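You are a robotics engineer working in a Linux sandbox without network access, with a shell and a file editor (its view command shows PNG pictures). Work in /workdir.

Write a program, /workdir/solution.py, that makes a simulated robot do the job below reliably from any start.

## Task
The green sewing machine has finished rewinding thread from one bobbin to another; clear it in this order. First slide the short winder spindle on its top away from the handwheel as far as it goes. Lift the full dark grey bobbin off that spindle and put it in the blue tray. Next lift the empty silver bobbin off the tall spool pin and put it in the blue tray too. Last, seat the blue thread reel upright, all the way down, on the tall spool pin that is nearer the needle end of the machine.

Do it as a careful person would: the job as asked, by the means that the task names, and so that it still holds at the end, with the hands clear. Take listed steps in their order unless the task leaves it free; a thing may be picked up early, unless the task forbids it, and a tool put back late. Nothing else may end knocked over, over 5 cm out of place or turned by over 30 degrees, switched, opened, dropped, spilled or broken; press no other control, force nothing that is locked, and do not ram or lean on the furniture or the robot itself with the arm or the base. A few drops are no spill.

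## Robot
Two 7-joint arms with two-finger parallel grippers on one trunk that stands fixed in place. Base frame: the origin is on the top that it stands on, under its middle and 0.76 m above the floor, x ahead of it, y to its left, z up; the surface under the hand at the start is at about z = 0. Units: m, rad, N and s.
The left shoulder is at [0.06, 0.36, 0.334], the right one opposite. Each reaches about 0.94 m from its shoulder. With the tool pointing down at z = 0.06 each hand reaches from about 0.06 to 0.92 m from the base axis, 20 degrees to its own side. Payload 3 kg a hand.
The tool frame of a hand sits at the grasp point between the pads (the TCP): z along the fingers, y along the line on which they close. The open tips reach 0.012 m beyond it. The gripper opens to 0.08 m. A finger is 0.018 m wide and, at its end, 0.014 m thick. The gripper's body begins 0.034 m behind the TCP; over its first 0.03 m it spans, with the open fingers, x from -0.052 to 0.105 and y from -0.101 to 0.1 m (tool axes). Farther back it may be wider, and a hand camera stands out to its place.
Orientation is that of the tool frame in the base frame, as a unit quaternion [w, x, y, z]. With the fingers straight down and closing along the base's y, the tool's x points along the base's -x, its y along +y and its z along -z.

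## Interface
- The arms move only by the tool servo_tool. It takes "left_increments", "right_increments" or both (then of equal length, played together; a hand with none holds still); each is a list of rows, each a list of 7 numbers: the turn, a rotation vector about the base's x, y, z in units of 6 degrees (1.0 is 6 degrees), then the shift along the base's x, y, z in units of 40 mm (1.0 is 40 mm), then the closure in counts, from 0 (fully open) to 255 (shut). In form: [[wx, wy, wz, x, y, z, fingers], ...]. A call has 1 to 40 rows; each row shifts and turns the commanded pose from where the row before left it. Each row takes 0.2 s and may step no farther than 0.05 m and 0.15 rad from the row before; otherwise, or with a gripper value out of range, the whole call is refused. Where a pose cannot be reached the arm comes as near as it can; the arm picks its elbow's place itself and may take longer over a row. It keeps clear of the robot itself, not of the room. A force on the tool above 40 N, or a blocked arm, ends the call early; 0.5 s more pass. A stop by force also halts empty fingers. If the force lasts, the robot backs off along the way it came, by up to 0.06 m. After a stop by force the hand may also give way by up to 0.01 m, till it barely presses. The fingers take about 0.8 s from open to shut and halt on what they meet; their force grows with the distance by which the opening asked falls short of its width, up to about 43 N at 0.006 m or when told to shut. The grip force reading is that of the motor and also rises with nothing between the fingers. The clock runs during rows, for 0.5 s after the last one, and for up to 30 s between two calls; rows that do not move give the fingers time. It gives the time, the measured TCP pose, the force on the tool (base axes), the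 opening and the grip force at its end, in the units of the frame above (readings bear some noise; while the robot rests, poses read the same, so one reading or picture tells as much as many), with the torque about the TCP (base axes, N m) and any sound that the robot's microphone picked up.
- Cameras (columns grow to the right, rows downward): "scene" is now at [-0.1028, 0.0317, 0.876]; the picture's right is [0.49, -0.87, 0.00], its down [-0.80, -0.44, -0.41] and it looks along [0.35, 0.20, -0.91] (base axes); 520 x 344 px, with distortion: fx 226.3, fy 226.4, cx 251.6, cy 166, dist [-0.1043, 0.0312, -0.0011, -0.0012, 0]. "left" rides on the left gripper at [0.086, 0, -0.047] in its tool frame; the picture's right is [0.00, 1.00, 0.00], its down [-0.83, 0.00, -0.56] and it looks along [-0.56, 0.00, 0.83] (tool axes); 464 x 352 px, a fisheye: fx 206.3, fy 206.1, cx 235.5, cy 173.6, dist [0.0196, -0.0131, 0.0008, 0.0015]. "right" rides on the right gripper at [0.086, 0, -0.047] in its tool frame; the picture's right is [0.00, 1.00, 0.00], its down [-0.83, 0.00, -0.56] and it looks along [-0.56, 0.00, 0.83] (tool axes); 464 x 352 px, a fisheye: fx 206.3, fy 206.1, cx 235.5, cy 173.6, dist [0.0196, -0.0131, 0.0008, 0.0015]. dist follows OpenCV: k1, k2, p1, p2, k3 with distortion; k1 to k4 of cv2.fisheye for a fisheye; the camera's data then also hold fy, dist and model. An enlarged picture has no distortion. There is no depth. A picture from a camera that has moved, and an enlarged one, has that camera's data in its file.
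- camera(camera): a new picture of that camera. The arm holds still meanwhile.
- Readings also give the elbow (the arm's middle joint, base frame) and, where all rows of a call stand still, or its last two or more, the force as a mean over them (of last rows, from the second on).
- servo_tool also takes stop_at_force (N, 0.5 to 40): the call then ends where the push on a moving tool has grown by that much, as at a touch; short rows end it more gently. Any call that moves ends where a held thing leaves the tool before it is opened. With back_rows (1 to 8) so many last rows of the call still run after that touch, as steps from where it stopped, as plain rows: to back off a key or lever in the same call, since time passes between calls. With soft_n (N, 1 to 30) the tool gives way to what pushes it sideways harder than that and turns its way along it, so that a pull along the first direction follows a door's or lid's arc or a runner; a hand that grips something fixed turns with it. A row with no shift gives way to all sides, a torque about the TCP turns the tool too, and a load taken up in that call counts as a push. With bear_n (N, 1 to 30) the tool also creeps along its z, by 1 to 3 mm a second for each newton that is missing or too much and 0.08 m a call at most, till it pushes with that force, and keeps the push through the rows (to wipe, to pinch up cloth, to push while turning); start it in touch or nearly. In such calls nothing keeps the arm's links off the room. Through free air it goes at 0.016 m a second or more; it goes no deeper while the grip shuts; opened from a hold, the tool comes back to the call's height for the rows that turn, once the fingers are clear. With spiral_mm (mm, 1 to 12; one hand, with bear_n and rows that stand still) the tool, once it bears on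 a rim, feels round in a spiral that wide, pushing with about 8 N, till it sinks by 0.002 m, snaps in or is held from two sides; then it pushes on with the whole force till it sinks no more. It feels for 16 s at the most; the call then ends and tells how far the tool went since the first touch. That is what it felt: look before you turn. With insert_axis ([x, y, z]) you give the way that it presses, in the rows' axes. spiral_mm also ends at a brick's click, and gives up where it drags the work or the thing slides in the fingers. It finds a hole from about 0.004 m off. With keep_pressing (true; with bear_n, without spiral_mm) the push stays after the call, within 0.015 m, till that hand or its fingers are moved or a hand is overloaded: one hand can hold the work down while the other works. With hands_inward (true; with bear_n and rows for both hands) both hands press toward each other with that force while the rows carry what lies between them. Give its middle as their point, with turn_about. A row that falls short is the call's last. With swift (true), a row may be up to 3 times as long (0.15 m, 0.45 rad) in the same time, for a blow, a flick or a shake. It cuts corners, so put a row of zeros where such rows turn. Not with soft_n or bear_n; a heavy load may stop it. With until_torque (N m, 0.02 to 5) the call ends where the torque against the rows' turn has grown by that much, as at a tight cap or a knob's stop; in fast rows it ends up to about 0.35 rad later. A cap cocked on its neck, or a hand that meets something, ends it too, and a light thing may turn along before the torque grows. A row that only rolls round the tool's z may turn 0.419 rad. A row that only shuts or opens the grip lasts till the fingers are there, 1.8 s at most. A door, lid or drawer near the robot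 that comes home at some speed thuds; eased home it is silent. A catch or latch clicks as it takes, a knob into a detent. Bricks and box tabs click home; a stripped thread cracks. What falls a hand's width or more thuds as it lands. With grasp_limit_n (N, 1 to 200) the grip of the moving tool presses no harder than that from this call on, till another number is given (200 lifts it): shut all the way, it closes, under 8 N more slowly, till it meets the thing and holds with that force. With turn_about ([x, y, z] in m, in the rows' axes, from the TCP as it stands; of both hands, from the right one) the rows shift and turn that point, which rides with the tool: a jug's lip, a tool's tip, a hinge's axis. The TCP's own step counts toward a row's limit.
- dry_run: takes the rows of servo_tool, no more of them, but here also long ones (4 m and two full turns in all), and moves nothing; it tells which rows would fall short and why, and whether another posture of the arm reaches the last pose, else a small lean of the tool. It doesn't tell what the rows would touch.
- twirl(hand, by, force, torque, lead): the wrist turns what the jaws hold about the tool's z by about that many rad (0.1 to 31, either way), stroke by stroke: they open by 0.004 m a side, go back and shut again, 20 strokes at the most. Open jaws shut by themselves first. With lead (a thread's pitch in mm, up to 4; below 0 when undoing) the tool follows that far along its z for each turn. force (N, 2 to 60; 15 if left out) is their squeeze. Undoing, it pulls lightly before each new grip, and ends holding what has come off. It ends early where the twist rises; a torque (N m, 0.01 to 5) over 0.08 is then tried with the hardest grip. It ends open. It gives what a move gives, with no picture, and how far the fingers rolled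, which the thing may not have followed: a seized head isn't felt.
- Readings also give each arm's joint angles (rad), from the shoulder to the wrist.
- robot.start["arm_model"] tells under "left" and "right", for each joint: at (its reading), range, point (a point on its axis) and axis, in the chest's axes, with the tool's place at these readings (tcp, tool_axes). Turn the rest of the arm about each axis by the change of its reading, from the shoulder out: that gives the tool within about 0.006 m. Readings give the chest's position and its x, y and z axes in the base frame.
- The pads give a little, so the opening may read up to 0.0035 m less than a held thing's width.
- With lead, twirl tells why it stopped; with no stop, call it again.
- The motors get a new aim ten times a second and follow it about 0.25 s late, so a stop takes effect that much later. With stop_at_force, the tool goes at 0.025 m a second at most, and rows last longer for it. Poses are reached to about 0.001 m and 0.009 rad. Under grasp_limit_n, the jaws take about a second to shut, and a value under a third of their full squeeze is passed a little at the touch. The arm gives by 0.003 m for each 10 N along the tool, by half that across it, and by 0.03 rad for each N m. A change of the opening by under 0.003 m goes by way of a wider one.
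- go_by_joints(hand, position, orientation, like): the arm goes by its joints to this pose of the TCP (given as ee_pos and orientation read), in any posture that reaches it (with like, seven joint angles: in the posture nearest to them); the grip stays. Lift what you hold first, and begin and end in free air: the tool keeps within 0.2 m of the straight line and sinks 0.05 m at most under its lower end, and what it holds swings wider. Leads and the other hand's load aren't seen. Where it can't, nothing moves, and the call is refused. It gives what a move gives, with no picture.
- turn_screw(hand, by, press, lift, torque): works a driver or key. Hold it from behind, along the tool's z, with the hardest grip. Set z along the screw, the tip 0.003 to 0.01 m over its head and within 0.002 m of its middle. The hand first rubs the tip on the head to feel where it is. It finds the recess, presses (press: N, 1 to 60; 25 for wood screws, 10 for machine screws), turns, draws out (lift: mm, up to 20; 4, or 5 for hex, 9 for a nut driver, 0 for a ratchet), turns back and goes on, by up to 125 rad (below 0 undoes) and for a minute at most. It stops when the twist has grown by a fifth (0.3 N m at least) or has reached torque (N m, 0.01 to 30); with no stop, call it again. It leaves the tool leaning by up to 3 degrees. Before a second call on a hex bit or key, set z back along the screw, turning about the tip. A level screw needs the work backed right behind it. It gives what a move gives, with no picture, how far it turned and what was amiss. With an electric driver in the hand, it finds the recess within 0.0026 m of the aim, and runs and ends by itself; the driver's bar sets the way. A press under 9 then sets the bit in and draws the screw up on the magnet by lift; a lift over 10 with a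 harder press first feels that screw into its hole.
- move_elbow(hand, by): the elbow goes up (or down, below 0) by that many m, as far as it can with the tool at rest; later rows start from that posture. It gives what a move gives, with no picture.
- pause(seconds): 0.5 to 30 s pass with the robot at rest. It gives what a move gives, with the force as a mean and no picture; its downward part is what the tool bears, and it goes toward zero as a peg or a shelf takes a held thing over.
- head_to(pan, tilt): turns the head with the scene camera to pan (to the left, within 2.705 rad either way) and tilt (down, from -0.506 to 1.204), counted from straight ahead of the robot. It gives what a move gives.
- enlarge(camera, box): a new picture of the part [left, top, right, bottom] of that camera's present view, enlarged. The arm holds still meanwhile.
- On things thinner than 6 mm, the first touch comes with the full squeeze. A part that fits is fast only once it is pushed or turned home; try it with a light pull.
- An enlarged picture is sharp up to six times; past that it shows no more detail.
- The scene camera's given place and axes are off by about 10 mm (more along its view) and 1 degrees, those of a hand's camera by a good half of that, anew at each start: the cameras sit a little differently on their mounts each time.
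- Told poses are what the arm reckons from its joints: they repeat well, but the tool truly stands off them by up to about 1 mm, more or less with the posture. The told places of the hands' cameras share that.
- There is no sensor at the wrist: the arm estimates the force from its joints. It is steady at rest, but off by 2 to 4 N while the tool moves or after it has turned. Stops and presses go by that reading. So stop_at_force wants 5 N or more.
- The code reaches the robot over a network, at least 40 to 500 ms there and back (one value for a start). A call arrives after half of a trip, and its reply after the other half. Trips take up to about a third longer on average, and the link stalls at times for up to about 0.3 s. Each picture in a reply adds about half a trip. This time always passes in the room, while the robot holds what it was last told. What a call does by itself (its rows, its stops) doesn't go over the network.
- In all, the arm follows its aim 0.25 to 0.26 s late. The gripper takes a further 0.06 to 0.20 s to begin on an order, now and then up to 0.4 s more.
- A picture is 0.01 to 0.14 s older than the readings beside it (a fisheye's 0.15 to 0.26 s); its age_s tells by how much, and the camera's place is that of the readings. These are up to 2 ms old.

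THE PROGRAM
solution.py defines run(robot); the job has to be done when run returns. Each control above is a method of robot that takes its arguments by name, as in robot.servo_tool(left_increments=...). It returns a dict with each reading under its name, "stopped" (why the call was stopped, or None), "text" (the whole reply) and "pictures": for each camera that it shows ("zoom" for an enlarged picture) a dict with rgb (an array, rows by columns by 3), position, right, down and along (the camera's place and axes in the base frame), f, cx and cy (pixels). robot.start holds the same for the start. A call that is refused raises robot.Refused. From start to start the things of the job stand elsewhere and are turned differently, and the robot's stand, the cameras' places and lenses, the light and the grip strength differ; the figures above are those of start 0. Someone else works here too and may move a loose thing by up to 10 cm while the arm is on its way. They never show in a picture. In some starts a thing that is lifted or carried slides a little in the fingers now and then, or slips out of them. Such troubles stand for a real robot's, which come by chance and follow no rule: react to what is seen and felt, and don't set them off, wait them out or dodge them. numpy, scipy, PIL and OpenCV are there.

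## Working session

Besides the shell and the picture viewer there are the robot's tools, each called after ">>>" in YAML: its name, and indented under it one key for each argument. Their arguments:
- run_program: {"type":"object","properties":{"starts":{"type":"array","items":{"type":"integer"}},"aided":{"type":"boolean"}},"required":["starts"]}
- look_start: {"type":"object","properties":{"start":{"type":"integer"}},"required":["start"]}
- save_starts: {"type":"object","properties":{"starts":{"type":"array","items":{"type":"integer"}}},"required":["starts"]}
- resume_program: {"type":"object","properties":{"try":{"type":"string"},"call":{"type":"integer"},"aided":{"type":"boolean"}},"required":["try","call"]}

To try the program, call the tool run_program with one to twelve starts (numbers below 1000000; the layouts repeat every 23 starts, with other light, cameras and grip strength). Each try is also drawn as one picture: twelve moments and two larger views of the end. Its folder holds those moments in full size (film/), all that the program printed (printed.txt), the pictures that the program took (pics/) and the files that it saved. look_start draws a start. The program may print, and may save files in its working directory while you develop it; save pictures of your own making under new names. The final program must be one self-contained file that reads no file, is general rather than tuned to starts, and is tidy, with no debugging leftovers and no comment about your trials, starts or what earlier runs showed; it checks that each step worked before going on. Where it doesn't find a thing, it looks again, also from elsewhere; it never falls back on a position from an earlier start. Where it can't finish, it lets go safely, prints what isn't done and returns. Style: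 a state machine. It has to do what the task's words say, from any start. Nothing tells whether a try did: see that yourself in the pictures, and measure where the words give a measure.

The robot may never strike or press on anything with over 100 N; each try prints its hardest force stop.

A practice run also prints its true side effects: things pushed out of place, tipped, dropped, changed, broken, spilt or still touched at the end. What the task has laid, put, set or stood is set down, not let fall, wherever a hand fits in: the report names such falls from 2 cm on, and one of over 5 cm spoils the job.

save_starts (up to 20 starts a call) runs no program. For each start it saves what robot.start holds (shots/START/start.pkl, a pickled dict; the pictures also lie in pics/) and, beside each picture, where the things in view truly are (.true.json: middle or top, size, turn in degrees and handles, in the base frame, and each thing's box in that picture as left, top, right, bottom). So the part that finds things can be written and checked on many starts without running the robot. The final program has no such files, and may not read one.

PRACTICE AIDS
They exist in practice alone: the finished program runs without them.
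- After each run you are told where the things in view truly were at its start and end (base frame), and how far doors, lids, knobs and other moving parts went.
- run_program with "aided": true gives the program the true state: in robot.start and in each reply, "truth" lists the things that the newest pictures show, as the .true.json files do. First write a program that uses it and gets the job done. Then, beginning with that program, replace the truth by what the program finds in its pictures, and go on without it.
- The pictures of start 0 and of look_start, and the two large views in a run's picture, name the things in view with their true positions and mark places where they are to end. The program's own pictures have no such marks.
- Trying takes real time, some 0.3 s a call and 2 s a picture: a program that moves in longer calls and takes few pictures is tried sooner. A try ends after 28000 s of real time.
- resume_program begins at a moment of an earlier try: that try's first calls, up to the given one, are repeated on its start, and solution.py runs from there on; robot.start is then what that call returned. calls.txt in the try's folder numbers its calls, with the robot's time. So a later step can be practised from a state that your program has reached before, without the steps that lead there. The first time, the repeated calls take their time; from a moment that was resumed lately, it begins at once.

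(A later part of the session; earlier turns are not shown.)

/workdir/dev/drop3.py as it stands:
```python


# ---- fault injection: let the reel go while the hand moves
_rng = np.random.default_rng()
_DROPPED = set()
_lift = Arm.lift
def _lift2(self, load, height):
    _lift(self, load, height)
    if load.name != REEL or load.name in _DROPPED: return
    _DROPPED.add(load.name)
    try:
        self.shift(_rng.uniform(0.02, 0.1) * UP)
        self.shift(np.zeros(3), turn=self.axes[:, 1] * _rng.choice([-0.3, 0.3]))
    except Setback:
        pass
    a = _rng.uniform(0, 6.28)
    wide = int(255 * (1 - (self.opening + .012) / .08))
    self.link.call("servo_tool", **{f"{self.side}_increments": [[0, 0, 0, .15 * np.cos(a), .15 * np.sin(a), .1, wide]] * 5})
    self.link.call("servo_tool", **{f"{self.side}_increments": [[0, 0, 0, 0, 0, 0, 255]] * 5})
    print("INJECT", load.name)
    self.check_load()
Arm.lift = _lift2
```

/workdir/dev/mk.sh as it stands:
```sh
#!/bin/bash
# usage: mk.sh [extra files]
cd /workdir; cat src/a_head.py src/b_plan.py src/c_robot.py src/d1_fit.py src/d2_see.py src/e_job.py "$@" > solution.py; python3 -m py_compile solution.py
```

>>> run_program:
  starts: [68]

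```text
start 68: the program ran to its end; ended at 189 s after 107 calls; force stops 0; side effects: none; picture: runs/035_start68/film.png
truly, at the start (base frame, m): bobbin middle [0.362, 0.179, 0.287], turned 0.0 degrees; blue bobbin tray top [0.23, 0.02, 0.003], turned 85.0 degrees; empty bobbin middle [0.39, 0.352, 0.285], turned 0.0 degrees; thread reel middle [0.137, 0.172, 0.028], turned -7.0 degrees; green sewing machine left spool pin top [0.39, 0.352, 0.279], turned -90.0 degrees; green sewing machine carry grip middle [0.368, 0.288, 0.28], turned to -0.0 degrees (shut 0.0, open 90.0); green sewing machine tension dial middle [0.315, 0.383, 0.228], turned to 60.0 degrees (shut 0.0, open 180.0); green sewing machine handwheel middle [0.37, 0.137, 0.218], turned to -0.0 degrees (shut 0.0, open 360.0); green sewing machine stitch length slider middle [0.314, 0.229, 0.223], slid to 0.022 (shut 0.0, open 0.033); green sewing machine presser foot lever middle [0.433, 0.442, 0.151], turned to 70.0 degrees (shut 0.0, open 70.0); green sewing machine middle [0.367, 0.336, 0.172], turned -90.0 degrees
truly, at the end (base frame, m): bobbin middle [0.362, 0.179, 0.287], turned 0.0 degrees; blue bobbin tray top [0.23, 0.02, 0.003], turned 85.0 degrees; empty bobbin middle [0.39, 0.352, 0.285], turned 0.0 degrees; thread reel middle [0.159, 0.101, 0.028], turned -30.0 degrees; green sewing machine left spool pin top [0.39, 0.352, 0.279], turned -90.0 degrees; bobbin tray middle [0.23, 0.02, 0.011], turned 85.0 degrees; bobbin middle [0.215, -0.005, 0.01], turned 0.0 degrees; green sewing machine reverse lever middle [0.309, 0.168, 0.102], slid to -0.0 (shut 0.0, open 0.012); green sewing machine power switch middle [0.337, 0.136, 0.032], slid to 0.0 (shut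 0.0, open 0.008); green sewing machine stitch dial middle [0.31, 0.224, 0.135], turned to 0.0 degrees (shut 0.0, open 250.0); green sewing machine handwheel middle [0.37, 0.137, 0.218], turned to -0.0 degrees (shut 0.0, open 360.0); green sewing machine middle [0.367, 0.336, 0.172], turned -90.0 degrees; green sewing machine carry grip middle [0.368, 0.288, 0.28], turned to -0.0 degrees (shut 0.0, open 90.0); green machine cord middle [0.467, 0.0, 0.015]; green sewing machine tension dial middle [0.315, 0.383, 0.228], turned to 60.0 degrees (shut 0.0, open 180.0); cotton cloth middle [0.304, -0.236, 0.017], its own corners [[0.191, -0.353, 0.017], [0.407, -0.352, 0.017], [0.408, -0.132, 0.017], [0.192, -0.133, 0.017]], 100% lying open
truly, parts that move: green sewing machine carry grip turns from 0 (shut) to 90 (open) degrees: -0 at the start, -0 to -0 on the way, -0 at the end; green sewing machine tension dial turns from 0 (shut) to 180 (open) degrees: 60 at the start, 60 to 60 on the way, 60 at the end; green sewing machine handwheel turns from 0 (shut) to 360 (open) degrees: -0 at the start, -0 to -0 on the way, -0 at the end; green sewing machine stitch length slider slides from 0 (shut) to 33 (open) mm: 22 at the start, 22 to 22 on the way, 22 at the end; green sewing machine presser foot lever turns from 0 (shut) to 70 (open) degrees: 70 at the start, 70 to 70 on the way, 70 at the end; green sewing machine presser foot slides from 0 (shut) to 7 (open) mm: 7 at the start, 7 to 7 on the way, 7 at the end; green sewing machine stitch dial turns from 0 (shut) to 250 (open) degrees: 0 at the start, 0 to 0 on the way, 0 at the end; green sewing machine reverse lever slides from 0 (shut) to 12 (open) mm: -0 at the start, -0 to -0 on the way, -0 at the end
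take_reel: the reel is no longer where it was
READY TO SEAT
```

```bash
cd /workdir; sed -n '/take_reel/,$p' runs/035_start68/log.txt | cut -c1-200; diff -rq src dev/src_v4
```

```text
[25.0] call 19 take_reel w0.03/0.0799
    p8 find_reel -> [0.1124 0.1461 0.028 ] [0. 0. 1.] [0.99] 0.6s
  [51.0] approach left [0.1124 0.1461 0.034 ] yaw -25 lean 45.0 room 0.025 [-0.29 -0.09  1.36  2.85  0.57  1.09  0.13]
    p9 find_reel -> None [0.98, 0.25] 0.9s
    p11 find_reel -> None [0.13] 0.5s
    p12 find_reel -> None [0.98, 0.2] 1.4s
    p13 find_reel -> None [0.05] 0.5s
    p14 find_reel -> None [0.12] 0.5s
    p16 find_reel -> [0.137  0.1717 0.028 ] [0. 0. 1.] [0.52] 0.5s
  [73.8] approach left [0.137  0.1717 0.034 ] yaw -84 lean 40.90522788495812 room 0.025 [ 0.02 -0.2   1.34  2.86  0.08  1.03 -0.26]
    p17 find_reel -> None [0.13] 0.5s
    p19 find_reel -> None [0.16, 0.44] 1.4s
    p20 find_reel -> None [0.22, 0.4] 0.9s
    p21 find_reel -> None [0.16] 0.5s
    p22 find_reel -> None [0.12] 0.5s
    p23 find_reel -> None [0.12] 0.7s
    p25 find_reel -> None [0.18] 0.5s
    p26 find_reel -> None [0.17] 0.6s
    p27 find_reel -> None [0.05] 0.5s
    p28 find_reel -> None [0.11] 0.6s
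## take_reel: the reel is no longer where it was
[93.8] call 60 regroup w0.0462/0.0799
[98.4] call 62 survey w0.0462/0.0799
    p29 find_machine -> [0.3178 0.294  0.23  ] [] 0.0s
  [114.6] approach left [0.3628 0.294  0.46  ] yaw 0 lean 34.0 room 0.109 [-0.86 -0.59  0.78  2.09  0.27  2.08 -0.23]
    p30 find_deck -> (0.3891 0.3497 -0.0) [0.75] 0.7s
  [119.2] approach left [0.4101 0.3367 0.44  ] yaw -0 lean 34.0 room 0.086 [-0.9  -0.39  0.8   2.03  0.17  1.98 -0.2 ]
    p31 find_deck -> (0.3898 0.3500 -0.2) [0.84] 0.6s
    p32 find_tray -> (0.2023 -0.0052 -5.1) [1.0] 0.5s
    p33 find_reel -> [0.1022 0.0558 0.028 ] [0. 0. 1.] [1.0] 0.4s
[123.1] call 79 take_reel w0.0462/0.0799
    p35 find_reel -> [0.1022 0.0558 0.028 ] [0. 0. 1.] [1.0] 0.4s
  [144.2] approach left [0.1022 0.0558 0.034 ] yaw -10 lean 35.07953446705547 room 0.014 [-0.42  0.26  1.56  2.81  0.39  0.7   0.67]
    p36 find_reel -> [0.1274 0.0803 0.028 ] [0. 0. 1.] [0.98] 0.6s
  [155.3] approach left [0.1274 0.0803 0.034 ] yaw -23 lean 34.56284259342293 room 0.026 [-0.39  0.1   1.51  2.78  0.39  0.86  0.41]
    p37 find_reel -> [0.1272 0.0805 0.028 ] [0. 0. 1.] [1.0] 0.7s
    p38 find_reel -> [0.127  0.0804 0.028 ] [0. 0. 1.] [1.0] 0.5s
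## READY TO SEAT
  [175.7] approach left [0.16  0.1   0.044] yaw -50 lean 34.56284259342293 room 0.025 [-0.35  0.09  1.46  2.71  0.06  1.01  0.21]
Files src/c_robot.py and dev/src_v4/c_robot.py differ
Files src/e_job.py and dev/src_v4/e_job.py differ
```

```bash
cd /workdir; dev/mk.sh dev/aid.py dev/drop3.py && echo ok
```

```text
ok
```

>>> run_program:
  starts: [68,15,13,22,3,17]

```text
start 68: the program ran to its end; ended at 390 s after 214 calls; force stops 0; side effects: none; picture: runs/036_start68/film.png
truly, at the start (base frame, m): bobbin middle [0.362, 0.179, 0.287], turned 0.0 degrees; blue bobbin tray top [0.23, 0.02, 0.003], turned 85.0 degrees; empty bobbin middle [0.39, 0.352, 0.285], turned 0.0 degrees; thread reel middle [0.137, 0.172, 0.028], turned -7.0 degrees; green sewing machine left spool pin top [0.39, 0.352, 0.279], turned -90.0 degrees; green sewing machine carry grip middle [0.368, 0.288, 0.28], turned to -0.0 degrees (shut 0.0, open 90.0); green sewing machine tension dial middle [0.315, 0.383, 0.228], turned to 60.0 degrees (shut 0.0, open 180.0); green sewing machine handwheel middle [0.37, 0.137, 0.218], turned to -0.0 degrees (shut 0.0, open 360.0); green sewing machine stitch length slider middle [0.314, 0.229, 0.223], slid to 0.022 (shut 0.0, open 0.033); green sewing machine presser foot lever middle [0.433, 0.442, 0.151], turned to 70.0 degrees (shut 0.0, open 70.0); green sewing machine middle [0.367, 0.336, 0.172], turned -90.0 degrees
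truly, at the end (base frame, m): green sewing machine bobbin winder middle [0.362, 0.19, 0.278], slid to 0.0 (shut 0.0, open 0.011); bobbin middle [0.247, 0.001, 0.01], turned 85.0 degrees; blue bobbin tray top [0.23, 0.02, 0.003], turned 85.0 degrees; empty bobbin middle [0.226, 0.037, 0.01], turned 166.0 degrees; thread reel middle [0.39, 0.352, 0.307], turned -160.0 degrees; green sewing machine left spool pin top [0.39, 0.352, 0.279], turned -90.0 degrees; green sewing machine presser foot lever middle [0.433, 0.442, 0.151], turned to 69.8 degrees (shut 0.0, open 70.0); lid middle [0.565, 0.64, 0.069], turned -90.0 degrees; green sewing machine tension dial middle [0.315, 0.383, 0.228], turned to 60.0 degrees (shut 0.0, open 180.0); green sewing machine carry grip middle [0.368, 0.288, 0.28], turned to -0.0 degrees (shut 0.0, open 90.0); thread cone middle [0.485, 0.67, 0.048], turned 0.0 degrees; button jar middle [0.565, 0.64, 0.037], turned -90.0 degrees; green sewing machine presser foot middle [0.36, 0.444, 0.111], slid to 0.007 (shut 0.0, open 0.007)
truly, parts that move: green sewing machine carry grip turns from 0 (shut) to 90 (open) degrees: -0 at the start, -0 to -0 on the way, -0 at the end; green sewing machine tension dial turns from 0 (shut) to 180 (open) degrees: 60 at the start, 60 to 60 on the way, 60 at the end; green sewing machine handwheel turns from 0 (shut) to 360 (open) degrees: -0 at the start, -0 to -0 on the way, 0 at the end; green sewing machine stitch length slider slides from 0 (shut) to 33 (open) mm: 22 at the start, 22 to 22 on the way, 22 at the end; green sewing machine presser foot lever turns from 0 (shut) to 70 (open) degrees: 70 at the start, 69.8 to 70 on the way, 69.8 at the end; green sewing machine presser foot slides from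 0 (shut) to 7 (open) mm: 7 at the start, 7 to 7 on the way, 7 at the end; green sewing machine stitch dial turns from 0 (shut) to 250 (open) degrees: 0 at the start, 0 to 0 on the way, 0 at the end; green sewing machine reverse lever slides from 0 (shut) to 12 (open) mm: -0 at the start, -0 to -0 on the way, -0 at the end
INJECT thread reel
take_reel: the thread reel is no longer between the fingers

start 15: the program ran to its end; ended at 556 s after 307 calls; force stops 0; side effects: reel blue was dropped, not set down; picture: runs/036_start15/film.png
truly, at the start (base frame, m): bobbin middle [0.362, 0.179, 0.287], turned 0.0 degrees; blue bobbin tray top [0.23, 0.02, 0.003], turned 85.0 degrees; empty bobbin middle [0.39, 0.352, 0.285], turned 0.0 degrees; thread reel middle [0.16, 0.197, 0.028], turned 45.0 degrees; green sewing machine left spool pin top [0.39, 0.352, 0.279], turned -90.0 degrees; green sewing machine carry grip middle [0.368, 0.288, 0.28], turned to -0.0 degrees (shut 0.0, open 90.0); green sewing machine handwheel middle [0.37, 0.137, 0.218], turned to -0.0 degrees (shut 0.0, open 360.0); green sewing machine tension dial middle [0.315, 0.383, 0.228], turned to 60.0 degrees (shut 0.0, open 180.0); green sewing machine stitch length slider middle [0.314, 0.229, 0.223], slid to 0.022 (shut 0.0, open 0.033); green sewing machine presser foot lever middle [0.433, 0.442, 0.151], turned to 70.0 degrees (shut 0.0, open 70.0)
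truly, at the end (base frame, m): green sewing machine bobbin winder middle [0.362, 0.19, 0.278], slid to 0.0 (shut 0.0, open 0.011); bobbin middle [0.246, 0.0, 0.01], turned 86.0 degrees; blue bobbin tray top [0.23, 0.02, 0.003], turned 85.0 degrees; empty bobbin middle [0.223, 0.037, 0.01], turned -163.0 degrees; thread reel middle [0.234, 0.269, 0.013], turned 133.0 degrees; green sewing machine left spool pin top [0.39, 0.352, 0.279], turned -90.0 degrees; green sewing machine presser foot lever middle [0.433, 0.442, 0.151], turned to 69.9 degrees (shut 0.0, open 70.0); lid middle [0.565, 0.64, 0.069], turned -90.0 degrees; green sewing machine tension dial middle [0.315, 0.383, 0.228], turned to 60.0 degrees (shut 0.0, open 180.0); green sewing machine carry grip middle [0.368, 0.288, 0.28], turned to -0.0 degrees (shut 0.0, open 90.0); thread cone middle [0.485, 0.67, 0.048], turned 0.0 degrees; button jar middle [0.565, 0.64, 0.037], turned -90.0 degrees; green sewing machine presser foot middle [0.36, 0.444, 0.111], slid to 0.007 (shut 0.0, open 0.007)
truly, parts that move: green sewing machine carry grip turns from 0 (shut) to 90 (open) degrees: -0 at the start, -0 to -0 on the way, -0 at the end; green sewing machine handwheel turns from 0 (shut) to 360 (open) degrees: -0 at the start, -0 to -0 on the way, -0 at the end; green sewing machine tension dial turns from 0 (shut) to 180 (open) degrees: 60 at the start, 60 to 60 on the way, 60 at the end; green sewing machine stitch length slider slides from 0 (shut) to 33 (open) mm: 22 at the start, 22 to 22 on the way, 22 at the end; green sewing machine presser foot lever turns from 0 (shut) to 70 (open) degrees: 70 at the start, 69.9 to 70 on the way, 69.9 at the end; green sewing machine presser foot slides from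 0 (shut) to 7 (open) mm: 7 at the start, 7 to 7 on the way, 7 at the end; green sewing machine stitch dial turns from 0 (shut) to 250 (open) degrees: 0 at the start, 0 to 0 on the way, 0 at the end; green sewing machine bobbin cover slides from 0 (shut) to 27 (open) mm: 0 at the start, 0 to 0 on the way, 0 at the end
INJECT thread reel
take_reel: the thread reel is no longer between the fingers
take_reel: no clear way to the reel
take_reel: no clear way to the reel
take_reel: no clear way to the reel
take_reel: no clear way to the reel
take_reel: no clear way to the reel
take_reel: no clear way to the reel
take_reel: no clear way to the reel
take_reel: no clear way to the reel
take_reel: no clear way to the reel
take_reel: no clear way to the reel
take_reel: no clear way to the reel
not done: seat the thread reel on its spool pin

start 13: the program ran to its end; ended at 494 s after 326 calls; force stops 0; side effects: none; picture: runs/036_start13/film.png
truly, at the start (base frame, m): bobbin middle [0.362, 0.179, 0.287], turned 0.0 degrees; blue bobbin tray top [0.23, 0.02, 0.003], turned 85.0 degrees; empty bobbin middle [0.39, 0.352, 0.285], turned 0.0 degrees; thread reel middle [0.108, 0.072, 0.028], turned 113.0 degrees; green sewing machine left spool pin top [0.39, 0.352, 0.279], turned -90.0 degrees; green sewing machine carry grip middle [0.368, 0.288, 0.28], turned to -0.0 degrees (shut 0.0, open 90.0); green sewing machine tension dial middle [0.315, 0.383, 0.228], turned to 60.0 degrees (shut 0.0, open 180.0); green sewing machine stitch length slider middle [0.314, 0.229, 0.223], slid to 0.022 (shut 0.0, open 0.033); green sewing machine handwheel middle [0.37, 0.137, 0.218], turned to -0.0 degrees (shut 0.0, open 360.0); green sewing machine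 middle [0.367, 0.336, 0.172], turned -90.0 degrees
truly, at the end (base frame, m): green sewing machine bobbin winder middle [0.362, 0.19, 0.278], slid to 0.0 (shut 0.0, open 0.011); bobbin middle [0.244, 0.001, 0.01], turned 109.0 degrees; blue bobbin tray top [0.23, 0.02, 0.003], turned 85.0 degrees; empty bobbin middle [0.228, 0.037, 0.01], turned -25.0 degrees; thread reel middle [0.054, 0.059, 0.013], turned 112.0 degrees; green sewing machine left spool pin top [0.39, 0.352, 0.279], turned -90.0 degrees; green sewing machine presser foot lever middle [0.433, 0.442, 0.151], turned to 69.9 degrees (shut 0.0, open 70.0); lid middle [0.565, 0.64, 0.069], turned -90.0 degrees; green sewing machine tension dial middle [0.315, 0.383, 0.228], turned to 60.0 degrees (shut 0.0, open 180.0); green sewing machine carry grip middle [0.368, 0.288, 0.28], turned to -0.0 degrees (shut 0.0, open 90.0); thread cone middle [0.485, 0.67, 0.048], turned 0.0 degrees; button jar middle [0.565, 0.64, 0.037], turned -90.0 degrees
truly, parts that move: green sewing machine carry grip turns from 0 (shut) to 90 (open) degrees: -0 at the start, -0 to -0 on the way, -0 at the end; green sewing machine tension dial turns from 0 (shut) to 180 (open) degrees: 60 at the start, 60 to 60 on the way, 60 at the end; green sewing machine stitch length slider slides from 0 (shut) to 33 (open) mm: 22 at the start, 22 to 22 on the way, 22 at the end; green sewing machine handwheel turns from 0 (shut) to 360 (open) degrees: -0 at the start, -0 to -0 on the way, -0 at the end; green sewing machine stitch dial turns from 0 (shut) to 250 (open) degrees: 0 at the start, 0 to 0 on the way, 0 at the end; green sewing machine reverse lever slides from 0 (shut) to 12 (open) mm: -0 at the start, -0 to -0 on the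 way, -0 at the end; green sewing machine bobbin cover slides from 0 (shut) to 27 (open) mm: 0 at the start, 0 to 0 on the way, 0 at the end; green sewing machine bobbin winder slides from 0 (shut) to 11 (open) mm: 11 at the start, -0 to 11 on the way, 0 at the end
INJECT thread reel
take_reel: the thread reel is no longer between the fingers
take_reel: no clear way to the reel
take_reel: no clear way to the reel
take_reel: no clear way to the reel
take_reel: no clear way to the reel
take_reel: no clear way to the reel
take_reel: no clear way to the reel
take_reel: no clear way to the reel
take_reel: no clear way to the reel
take_reel: no clear way to the reel
take_reel: no clear way to the reel
take_reel: no clear way to the reel
not done: seat the thread reel on its spool pin

start 22: the program ran to its end; ended at 410 s after 229 calls; force stops 0; side effects: none; picture: runs/036_start22/film.png
truly, at the start (base frame, m): bobbin middle [0.362, 0.179, 0.287], turned 0.0 degrees; blue bobbin tray top [0.23, 0.02, 0.003], turned 85.0 degrees; empty bobbin middle [0.39, 0.352, 0.285], turned 0.0 degrees; thread reel middle [0.137, 0.172, 0.028], turned -7.0 degrees; green sewing machine left spool pin top [0.39, 0.352, 0.279], turned -90.0 degrees; green sewing machine handwheel middle [0.37, 0.137, 0.218], turned to -0.0 degrees (shut 0.0, open 360.0); green sewing machine carry grip middle [0.368, 0.288, 0.28], turned to -0.0 degrees (shut 0.0, open 90.0); green sewing machine tension dial middle [0.315, 0.383, 0.228], turned to 60.0 degrees (shut 0.0, open 180.0); green sewing machine stitch length slider middle [0.314, 0.229, 0.223], slid to 0.022 (shut 0.0, open 0.033)
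truly, at the end (base frame, m): bobbin middle [0.247, 0.001, 0.01], turned 86.0 degrees; blue bobbin tray top [0.23, 0.02, 0.003], turned 85.0 degrees; empty bobbin middle [0.217, 0.039, 0.01], turned 173.0 degrees; thread reel middle [0.39, 0.352, 0.307], turned 67.0 degrees; green sewing machine left spool pin top [0.39, 0.352, 0.279], turned -90.0 degrees; green sewing machine presser foot lever middle [0.433, 0.442, 0.151], turned to 69.8 degrees (shut 0.0, open 70.0); lid middle [0.565, 0.64, 0.069], turned -90.0 degrees; green sewing machine tension dial middle [0.316, 0.383, 0.228], turned to 60.0 degrees (shut 0.0, open 180.0); green sewing machine carry grip middle [0.368, 0.288, 0.28], turned to -0.0 degrees (shut 0.0, open 90.0); thread cone middle [0.485, 0.67, 0.048], turned 0.0 degrees; button jar middle [0.565, 0.64, 0.037], turned -90.0 degrees
truly, parts that move: green sewing machine handwheel turns from 0 (shut) to 360 (open) degrees: -0 at the start, -0 to -0 on the way, 0 at the end; green sewing machine carry grip turns from 0 (shut) to 90 (open) degrees: -0 at the start, -0 to -0 on the way, -0 at the end; green sewing machine tension dial turns from 0 (shut) to 180 (open) degrees: 60 at the start, 60 to 60 on the way, 60 at the end; green sewing machine stitch length slider slides from 0 (shut) to 33 (open) mm: 22 at the start, 22 to 22 on the way, 22 at the end; green sewing machine stitch dial turns from 0 (shut) to 250 (open) degrees: 0 at the start, 0 to 0 on the way, 0 at the end; green sewing machine reverse lever slides from 0 (shut) to 12 (open) mm: -0 at the start, -0 to -0 on the way, -0 at the end; green sewing machine bobbin cover slides from 0 (shut) to 27 (open) mm: 0 at the start, 0 to 0 on the way, 0 at the end; green sewing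 machine bobbin winder slides from 0 (shut) to 11 (open) mm: 11 at the start, -0 to 11 on the way, -0 at the end
INJECT thread reel
take_reel: the thread reel is no longer between the fingers

start 3: the program ran to its end; ended at 605 s after 411 calls; force stops 0; side effects: bobbin bare tipped; bobbin bare on the floor; bobbin bare was dropped, not set down; picture: runs/036_start3/film.png
truly, at the start (base frame, m): bobbin middle [0.312, 0.229, 0.287], turned 0.0 degrees; blue bobbin tray top [0.18, 0.07, 0.003], turned 85.0 degrees; empty bobbin middle [0.34, 0.402, 0.285], turned 0.0 degrees; thread reel middle [0.017, 0.162, 0.028], turned -81.0 degrees; green sewing machine left spool pin top [0.34, 0.402, 0.279], turned -90.0 degrees; green sewing machine carry grip middle [0.318, 0.338, 0.28], turned to -0.0 degrees (shut 0.0, open 90.0); green sewing machine handwheel middle [0.32, 0.187, 0.218], turned to -0.0 degrees (shut 0.0, open 360.0); green sewing machine tension dial middle [0.265, 0.433, 0.228], turned to 60.0 degrees (shut 0.0, open 180.0); green sewing machine stitch length slider middle [0.264, 0.279, 0.223], slid to 0.022 (shut 0.0, open 0.033); green sewing machine run button middle [0.268, 0.433, 0.203], slid to -0.0 (shut 0.0, open 0.003)
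truly, at the end (base frame, m): bobbin middle [0.193, 0.052, 0.01], turned 46.0 degrees; blue bobbin tray top [0.18, 0.07, 0.003], turned 85.0 degrees; thread reel middle [0.34, 0.401, 0.307], turned -157.0 degrees; green sewing machine left spool pin top [0.34, 0.402, 0.279], turned -90.0 degrees; green sewing machine presser foot lever middle [0.383, 0.492, 0.151], turned to 69.7 degrees (shut 0.0, open 70.0); green sewing machine carry grip middle [0.318, 0.338, 0.28], turned to -0.0 degrees (shut 0.0, open 90.0); lid middle [0.515, 0.69, 0.069], turned -90.0 degrees; green sewing machine tension dial middle [0.266, 0.433, 0.228], turned to 60.0 degrees (shut 0.0, open 180.0); button jar middle [0.515, 0.69, 0.037], turned -90.0 degrees
truly, parts that move: green sewing machine carry grip turns from 0 (shut) to 90 (open) degrees: -0 at the start, -0 to -0 on the way, -0 at the end; green sewing machine handwheel turns from 0 (shut) to 360 (open) degrees: -0 at the start, -0 to -0 on the way, 0 at the end; green sewing machine tension dial turns from 0 (shut) to 180 (open) degrees: 60 at the start, 60 to 60 on the way, 60 at the end; green sewing machine stitch length slider slides from 0 (shut) to 33 (open) mm: 22 at the start, 22 to 22 on the way, 22 at the end; green sewing machine run button slides from 0 (shut) to 3 (open) mm: -0 at the start, -0 to -0 on the way, -0 at the end; green sewing machine presser foot slides from 0 (shut) to 7 (open) mm: 7 at the start, 7 to 7 on the way, 7 at the end; green sewing machine stitch dial turns from 0 (shut) to 250 (open) degrees: 0 at the start, 0 to 0 on the way, 0 at the end; green sewing machine reverse lever slides from 0 (shut) to 12 (open) mm: -0 at the start, -0 to -0 on the way, -0 at the end
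stow_bobbin: the empty bobbin is no longer between the fingers
the empty bobbin is not to be seen
INJECT thread reel
take_reel: the thread reel is no longer between the fingers
not done: put the empty bobbin in the tray

start 17: the program ran to its end; ended at 410 s after 230 calls; force stops 0; side effects: none; picture: runs/036_start17/film.png
truly, at the start (base frame, m): bobbin middle [0.312, 0.229, 0.287], turned 0.0 degrees; blue bobbin tray top [0.18, 0.07, 0.003], turned 85.0 degrees; empty bobbin middle [0.34, 0.402, 0.285], turned 0.0 degrees; thread reel middle [0.061, 0.221, 0.028], turned 172.0 degrees; green sewing machine left spool pin top [0.34, 0.402, 0.279], turned -90.0 degrees; green sewing machine handwheel middle [0.32, 0.187, 0.218], turned to -0.0 degrees (shut 0.0, open 360.0); green sewing machine carry grip middle [0.318, 0.338, 0.28], turned to -0.0 degrees (shut 0.0, open 90.0); green sewing machine stitch length slider middle [0.264, 0.279, 0.223], slid to 0.022 (shut 0.0, open 0.033); green sewing machine tension dial middle [0.265, 0.433, 0.228], turned to 60.0 degrees (shut 0.0, open 180.0); green sewing machine run button middle [0.268, 0.433, 0.203], slid to -0.0 (shut 0.0, open 0.003)
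truly, at the end (base frame, m): green sewing machine bobbin winder middle [0.312, 0.24, 0.278], slid to 0.0 (shut 0.0, open 0.011); bobbin middle [0.197, 0.051, 0.01], turned 86.0 degrees; blue bobbin tray top [0.18, 0.07, 0.003], turned 85.0 degrees; empty bobbin middle [0.181, 0.086, 0.01], turned -24.0 degrees; thread reel middle [0.34, 0.402, 0.307], turned 62.0 degrees; green sewing machine left spool pin top [0.34, 0.402, 0.279], turned -90.0 degrees; green sewing machine presser foot lever middle [0.383, 0.492, 0.151], turned to 69.9 degrees (shut 0.0, open 70.0); green sewing machine carry grip middle [0.318, 0.338, 0.28], turned to -0.0 degrees (shut 0.0, open 90.0); lid middle [0.515, 0.69, 0.069], turned -90.0 degrees; green sewing machine tension dial middle [0.265, 0.433, 0.228], turned to 60.0 degrees (shut 0.0, open 180.0); button jar middle [0.515, 0.69, 0.037], turned -90.0 degrees
truly, parts that move: green sewing machine handwheel turns from 0 (shut) to 360 (open) degrees: -0 at the start, -0 to -0 on the way, -0 at the end; green sewing machine carry grip turns from 0 (shut) to 90 (open) degrees: -0 at the start, -0 to -0 on the way, -0 at the end; green sewing machine stitch length slider slides from 0 (shut) to 33 (open) mm: 22 at the start, 22 to 22 on the way, 22 at the end; green sewing machine tension dial turns from 0 (shut) to 180 (open) degrees: 60 at the start, 60 to 60 on the way, 60 at the end; green sewing machine run button slides from 0 (shut) to 3 (open) mm: -0 at the start, -0 to -0 on the way, -0 at the end; green sewing machine presser foot lever turns from 0 (shut) to 70 (open) degrees: 70 at the start, 69.9 to 70 on the way, 69.9 at the end; green sewing machine stitch dial turns from 0 (shut) to 250 (open) degrees: 0 at the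 start, 0 to 0 on the way, 0 at the end; green sewing machine reverse lever slides from 0 (shut) to 12 (open) mm: -0 at the start, -0 to -0 on the way, -0 at the end
INJECT thread reel
take_reel: the thread reel is no longer between the fingers
```

```bash
cd /workdir; sed -n '/take_bobbin/,/retrieve/p' runs/036_start3/log.txt | cut -c1-420; grep -n "" runs/036_start3/calls.txt | sed -n 60,82p | cut -c1-260
```

```text
[95.0] call 61 take_bobbin w0.0262/0.08
  [103.7] approach left [0.3384 0.4012 0.296 ] yaw -0 lean 40.0 room 0.015 [ 0.14 -0.39 -0.2   2.33 -0.1   1.89 -0.03]
    p17 find_bobbin -> [0.3393 0.4019 0.279 ] [0.53] 1.0s
    p18 find_bobbin -> [0.3396 0.4021 0.279 ] [0.56] 0.8s
[115.6] call 74 lift_bobbin w0.0192/0.08
[119.8] call 75 stow_bobbin w0.0192/0.08
    go_by_joints t 124.8 at [0.2971, 0.0584, 0.2165] F [0.4, 4.6, -2.8] w 0.0 stopped stopped (left hand): the held thing left the tool; the commanded pose is now the measured one {'heard': 'thud, thud, thud, thud', 'stopped (left hand)': 'the held thing left the tool; the commanded pose is now the measured one'}
## stow_bobbin: the empty bobbin is no longer between the fingers
[124.8] call 78 regroup w0.0/0.08
    servo_tool t 126.5 at [0.2306, 0.032, 0.1738] F [-2.0, 3.5, -2.9] w 0.01 stopped None {'heard': 'thud, thud, thud, thud'}
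[130.9] call 81 survey w0.01/0.08
    p19 find_machine -> [0.3045 0.3832 0.23  ] [] 0.0s
  [143.1] approach left [0.3495 0.3832 0.46  ] yaw 0 lean 34.0 room 0.103 [-0.95 -0.61  0.68  2.15  0.13  2.04 -0.44]
    p20 find_deck -> (0.3376 0.4014 -0.2) [0.82] 0.6s
    p21 find_tray -> (0.1784 0.0704 -5.0) [1.0] 0.5s
    p22 find_reel -> [0.0113 0.1633 0.028 ] [0. 0. 1.] [1.0] 0.4s
[146.4] call 93 take_bobbin w0.01/0.08
  [154.0] approach left [0.3376 0.4014 0.296 ] yaw -0 lean 40.0 room 0.015 [-0.97 -0.55  0.75  2.34  0.1   1.89 -0.42]
    p23 find_bobbin -> [0.3369 0.402  0.279 ] [0.44] 0.8s
    p24 find_bobbin -> None [0.3] 1.0s
[171.7] call 108 retrieve_bobbin w0.0155/0.08
60:60 95.3 s camera
61:61 96.4 s enlarge
62:62 99.8 s go_by_joints
63:63 102.1 s go_by_joints
64:64 102.3 s dry_run
65:65 103.7 s servo_tool
66:66 104.8 s servo_tool
67:67 105.9 s servo_tool
68:68 106.2 s enlarge
69:69 108.5 s servo_tool
70:70 110.0 s servo_tool
71:71 110.2 s enlarge
72:72 112.3 s servo_tool
73:73 114.3 s servo_tool
74:74 115.6 s servo_tool
75:75 119.8 s servo_tool
76:76 122.0 s servo_tool
77:77 123.4 s go_by_joints
78:78 124.8 s go_by_joints
79:79 126.5 s servo_tool
80:80 126.8 s dry_run
81:81 130.9 s servo_tool
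82:82 133.6 s go_by_joints
```

```bash
cd /workdir; cat dev/t_moved.py; sed -n 1,30p dev/ds.py; grep -h "find_reel -> \[" runs/03[16]_*/log.txt | awk '$6<0.02' | awk '{printf "%.2f %.2f | ", substr($4,2), $5}' | tr '|' '\n' | sort | uniq -c | sort -k1nr | head -20 | tr '\n' ';'
```

```text
"""planning for moved reels: t_moved.py SEED SECONDS [lying]"""
import sys, time, json; sys.path.insert(0,'dev')
from ds import *
import types
src = "".join(open(f"/workdir/src/{n}").read() for n in sorted(os.listdir("/workdir/src")) if n.endswith(".py"))
L = types.ModuleType("L"); sys.modules["L"] = L; exec(src, L.__dict__)
start = pickle.load(open("shots/0/start.pkl", "rb"))
chains = {s: L.Chain(start, s) for s in ("left", "right")}
layouts = json.load(open("dev/layouts.json"))
rng = np.random.default_rng(int(sys.argv[1])); t0 = time.time()
def planner(side, balls, reel=None):
    o = "right" if side == "left" else "left"
    c, r = chains[o].balls(L.HOME[o][None], np.vstack([L.HAND_BALLS, L.finger_balls(0.08)]))
    return L.Planner(chains[side], balls, chains[o], (c[0], r), machine, tray, reel)
def attempt(reel):
    def reaches(side, leans): return planner(side, L.finger_balls(.0462)).reaches(L.HOME[side], L.choices(L.at_height(reel.middle, .044), L.ALL_YAWS, leans), .065, play=4)
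    def approach(side, rs, tries):
        tried = []
        for r in rs:
            if len(tried) == tries: break
            if r.room < L.LEAST_ROOM or any(np.abs(r.entry - o).max() < .5 for o in tried): continue
            tried.append(r.entry); p = planner(side, L.finger_balls(.03), reel)
            if p.path(p.way_up(L.HOME[side])[1], p.way_up(r.entry)[1]): return r
    rs = reaches("left", L.SEATING_LEANS)
    if rs and rs[0].room > .014 and approach("left", rs, 2): return "direct"
    plans = [(s, reaches(s, L.FETCHING_LEANS)) for s in chains]
    for s, rs in sorted(plans, key=lambda p: -p[1][0].room if p[1] else 0):
        if approach(s, rs, 3): return "fetch"
    return "no path" if any(rs and rs[0].room > L.LEAST_ROOM for _, rs in plans) else "no reach"
import collections; count = collections.Counter()
while time.time() - t0 < float(sys.argv[2]):
    n, pin, at = layouts[rng.integers(23)]
    machine, tray = L.Frame(*pin, 0), L.Frame(pin[0] - .16, pin[1] - .332, -5)
    a = rng.uniform(0, 6.283); p = np.r_[at + rng.uniform(.04, .1) * np.array([np.cos(a), np.sin(a)]), 0]; loc = machine.inward(p); m = .025
    if (L.box_distance(loc, *L.MACHINE_BOXES[0]) < m or L.box_distance(tray.inward(p)[:2], -L.TRAY_HALF, L.TRAY_HALF) < m or loc[0] < -.47
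        or np.hypot(*p[:2]) < .056 + m or np.hypot(p[0] - .06, p[1] - .36) < .09 + m or L.box_distance(p - (.06, .36, 0), (-.155, -.096, 0), (.03, .096, .02)) < m): continue
    reel = L.Reel(L.at_height(p, .028), L.UP); res = [attempt(reel)]
    while res[-1].startswith("no") and len(res) < 3: res.append(attempt(reel))
    count[res[-1] if res[-1].startswith("no") else res[-1] + "/" + str(len(res))] += 1
    if res[0].startswith("no"): print(n, pin, np.round(p[:2], 3), np.round(loc[:2], 3), res, flush=True)
print(count)
"""dataset helpers"""
import glob, pickle, os, sys, importlib.util, numpy as np, cv2
np.set_printoptions(precision=4, suppress=True, linewidth=170)
def lib(*names):
    ns = {}
    src = "".join(open(f"/workdir/src/{n}").read() for n in (names or [f for f in sorted(os.listdir("/workdir/src")) if f[0] in "abcd" and f.endswith(".py")]))
    open("/workdir/dev/_lib.py", "w").write(src)
    spec = importlib.util.spec_from_file_location("_lib", "/workdir/dev/_lib.py"); m = importlib.util.module_from_spec(spec); sys.modules["_lib"] = m; spec.loader.exec_module(m)
    return m
def load(f):
    r = pickle.load(open(f, "rb")); r["data"]["rgb"] = cv2.imdecode(r["data"]["rgb"], -1); r["file"] = f
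    r["run"] = f.split("/")[-2]; r["name"] = r["run"] + "/" + f.split("/")[-1][:-4]
    return r
def files(tag, runs="01[678]_*"):
    out = []
    for pat in runs.split(","):
        out += sorted(glob.glob(f"/workdir/runs/{pat}/p*_{tag}.pkl"))
    return out
CASTS = {}
def cast(L, r):
    if "cast" in r: return r["cast"]
    n = int(r["run"].split("start")[1]); cam = "scene" if r["data"]["position"][2] > .8 else side(r)
    if (n, cam) not in CASTS:
        d = pickle.load(open(f"/workdir/shots/{n}/start.pkl", "rb"))["pictures"][cam]
        CASTS[n, cam] = L.Picture(d, *L.Camera.told(d)).colour_cast()
    return CASTS[n, cam]
def pic(L, r, error=None, hand=False):
    d = r["data"]; pos, axes = np.array(d["position"]), np.array([d["right"], d["down"], d["along"]])
    if error is None: error = r.get("error", np.zeros(6))
    p = L.Picture(d, pos + error[3:] @ axes, L.Rotation.from_rotvec(error[:3]).as_matrix() @ axes, cast(L, r))
     23  0.05 0.06 ;     23  0.24 0.27 ;     12  0.00 0.34 ;      9  0.00 0.42 ;      4  0.11 0.14 ;      4  0.12 0.12 ;      4  0.16 0.15 ;      4  0.18 0.21 ;      4  0.22 0.17 ;      4  0.22 0.21 ;      3  0.00 0.32 ;      3  0.04 0.07 ;      3  0.05 0.19 ;      3  0.34 0.04 ;      2  0.00 0.41 ;      2  0.06 0.23 ;      2  0.07 0.22 ;      2  0.32 0.02 ;      2  0.34 0.00 ;      2  0.51 0.21 ;
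```

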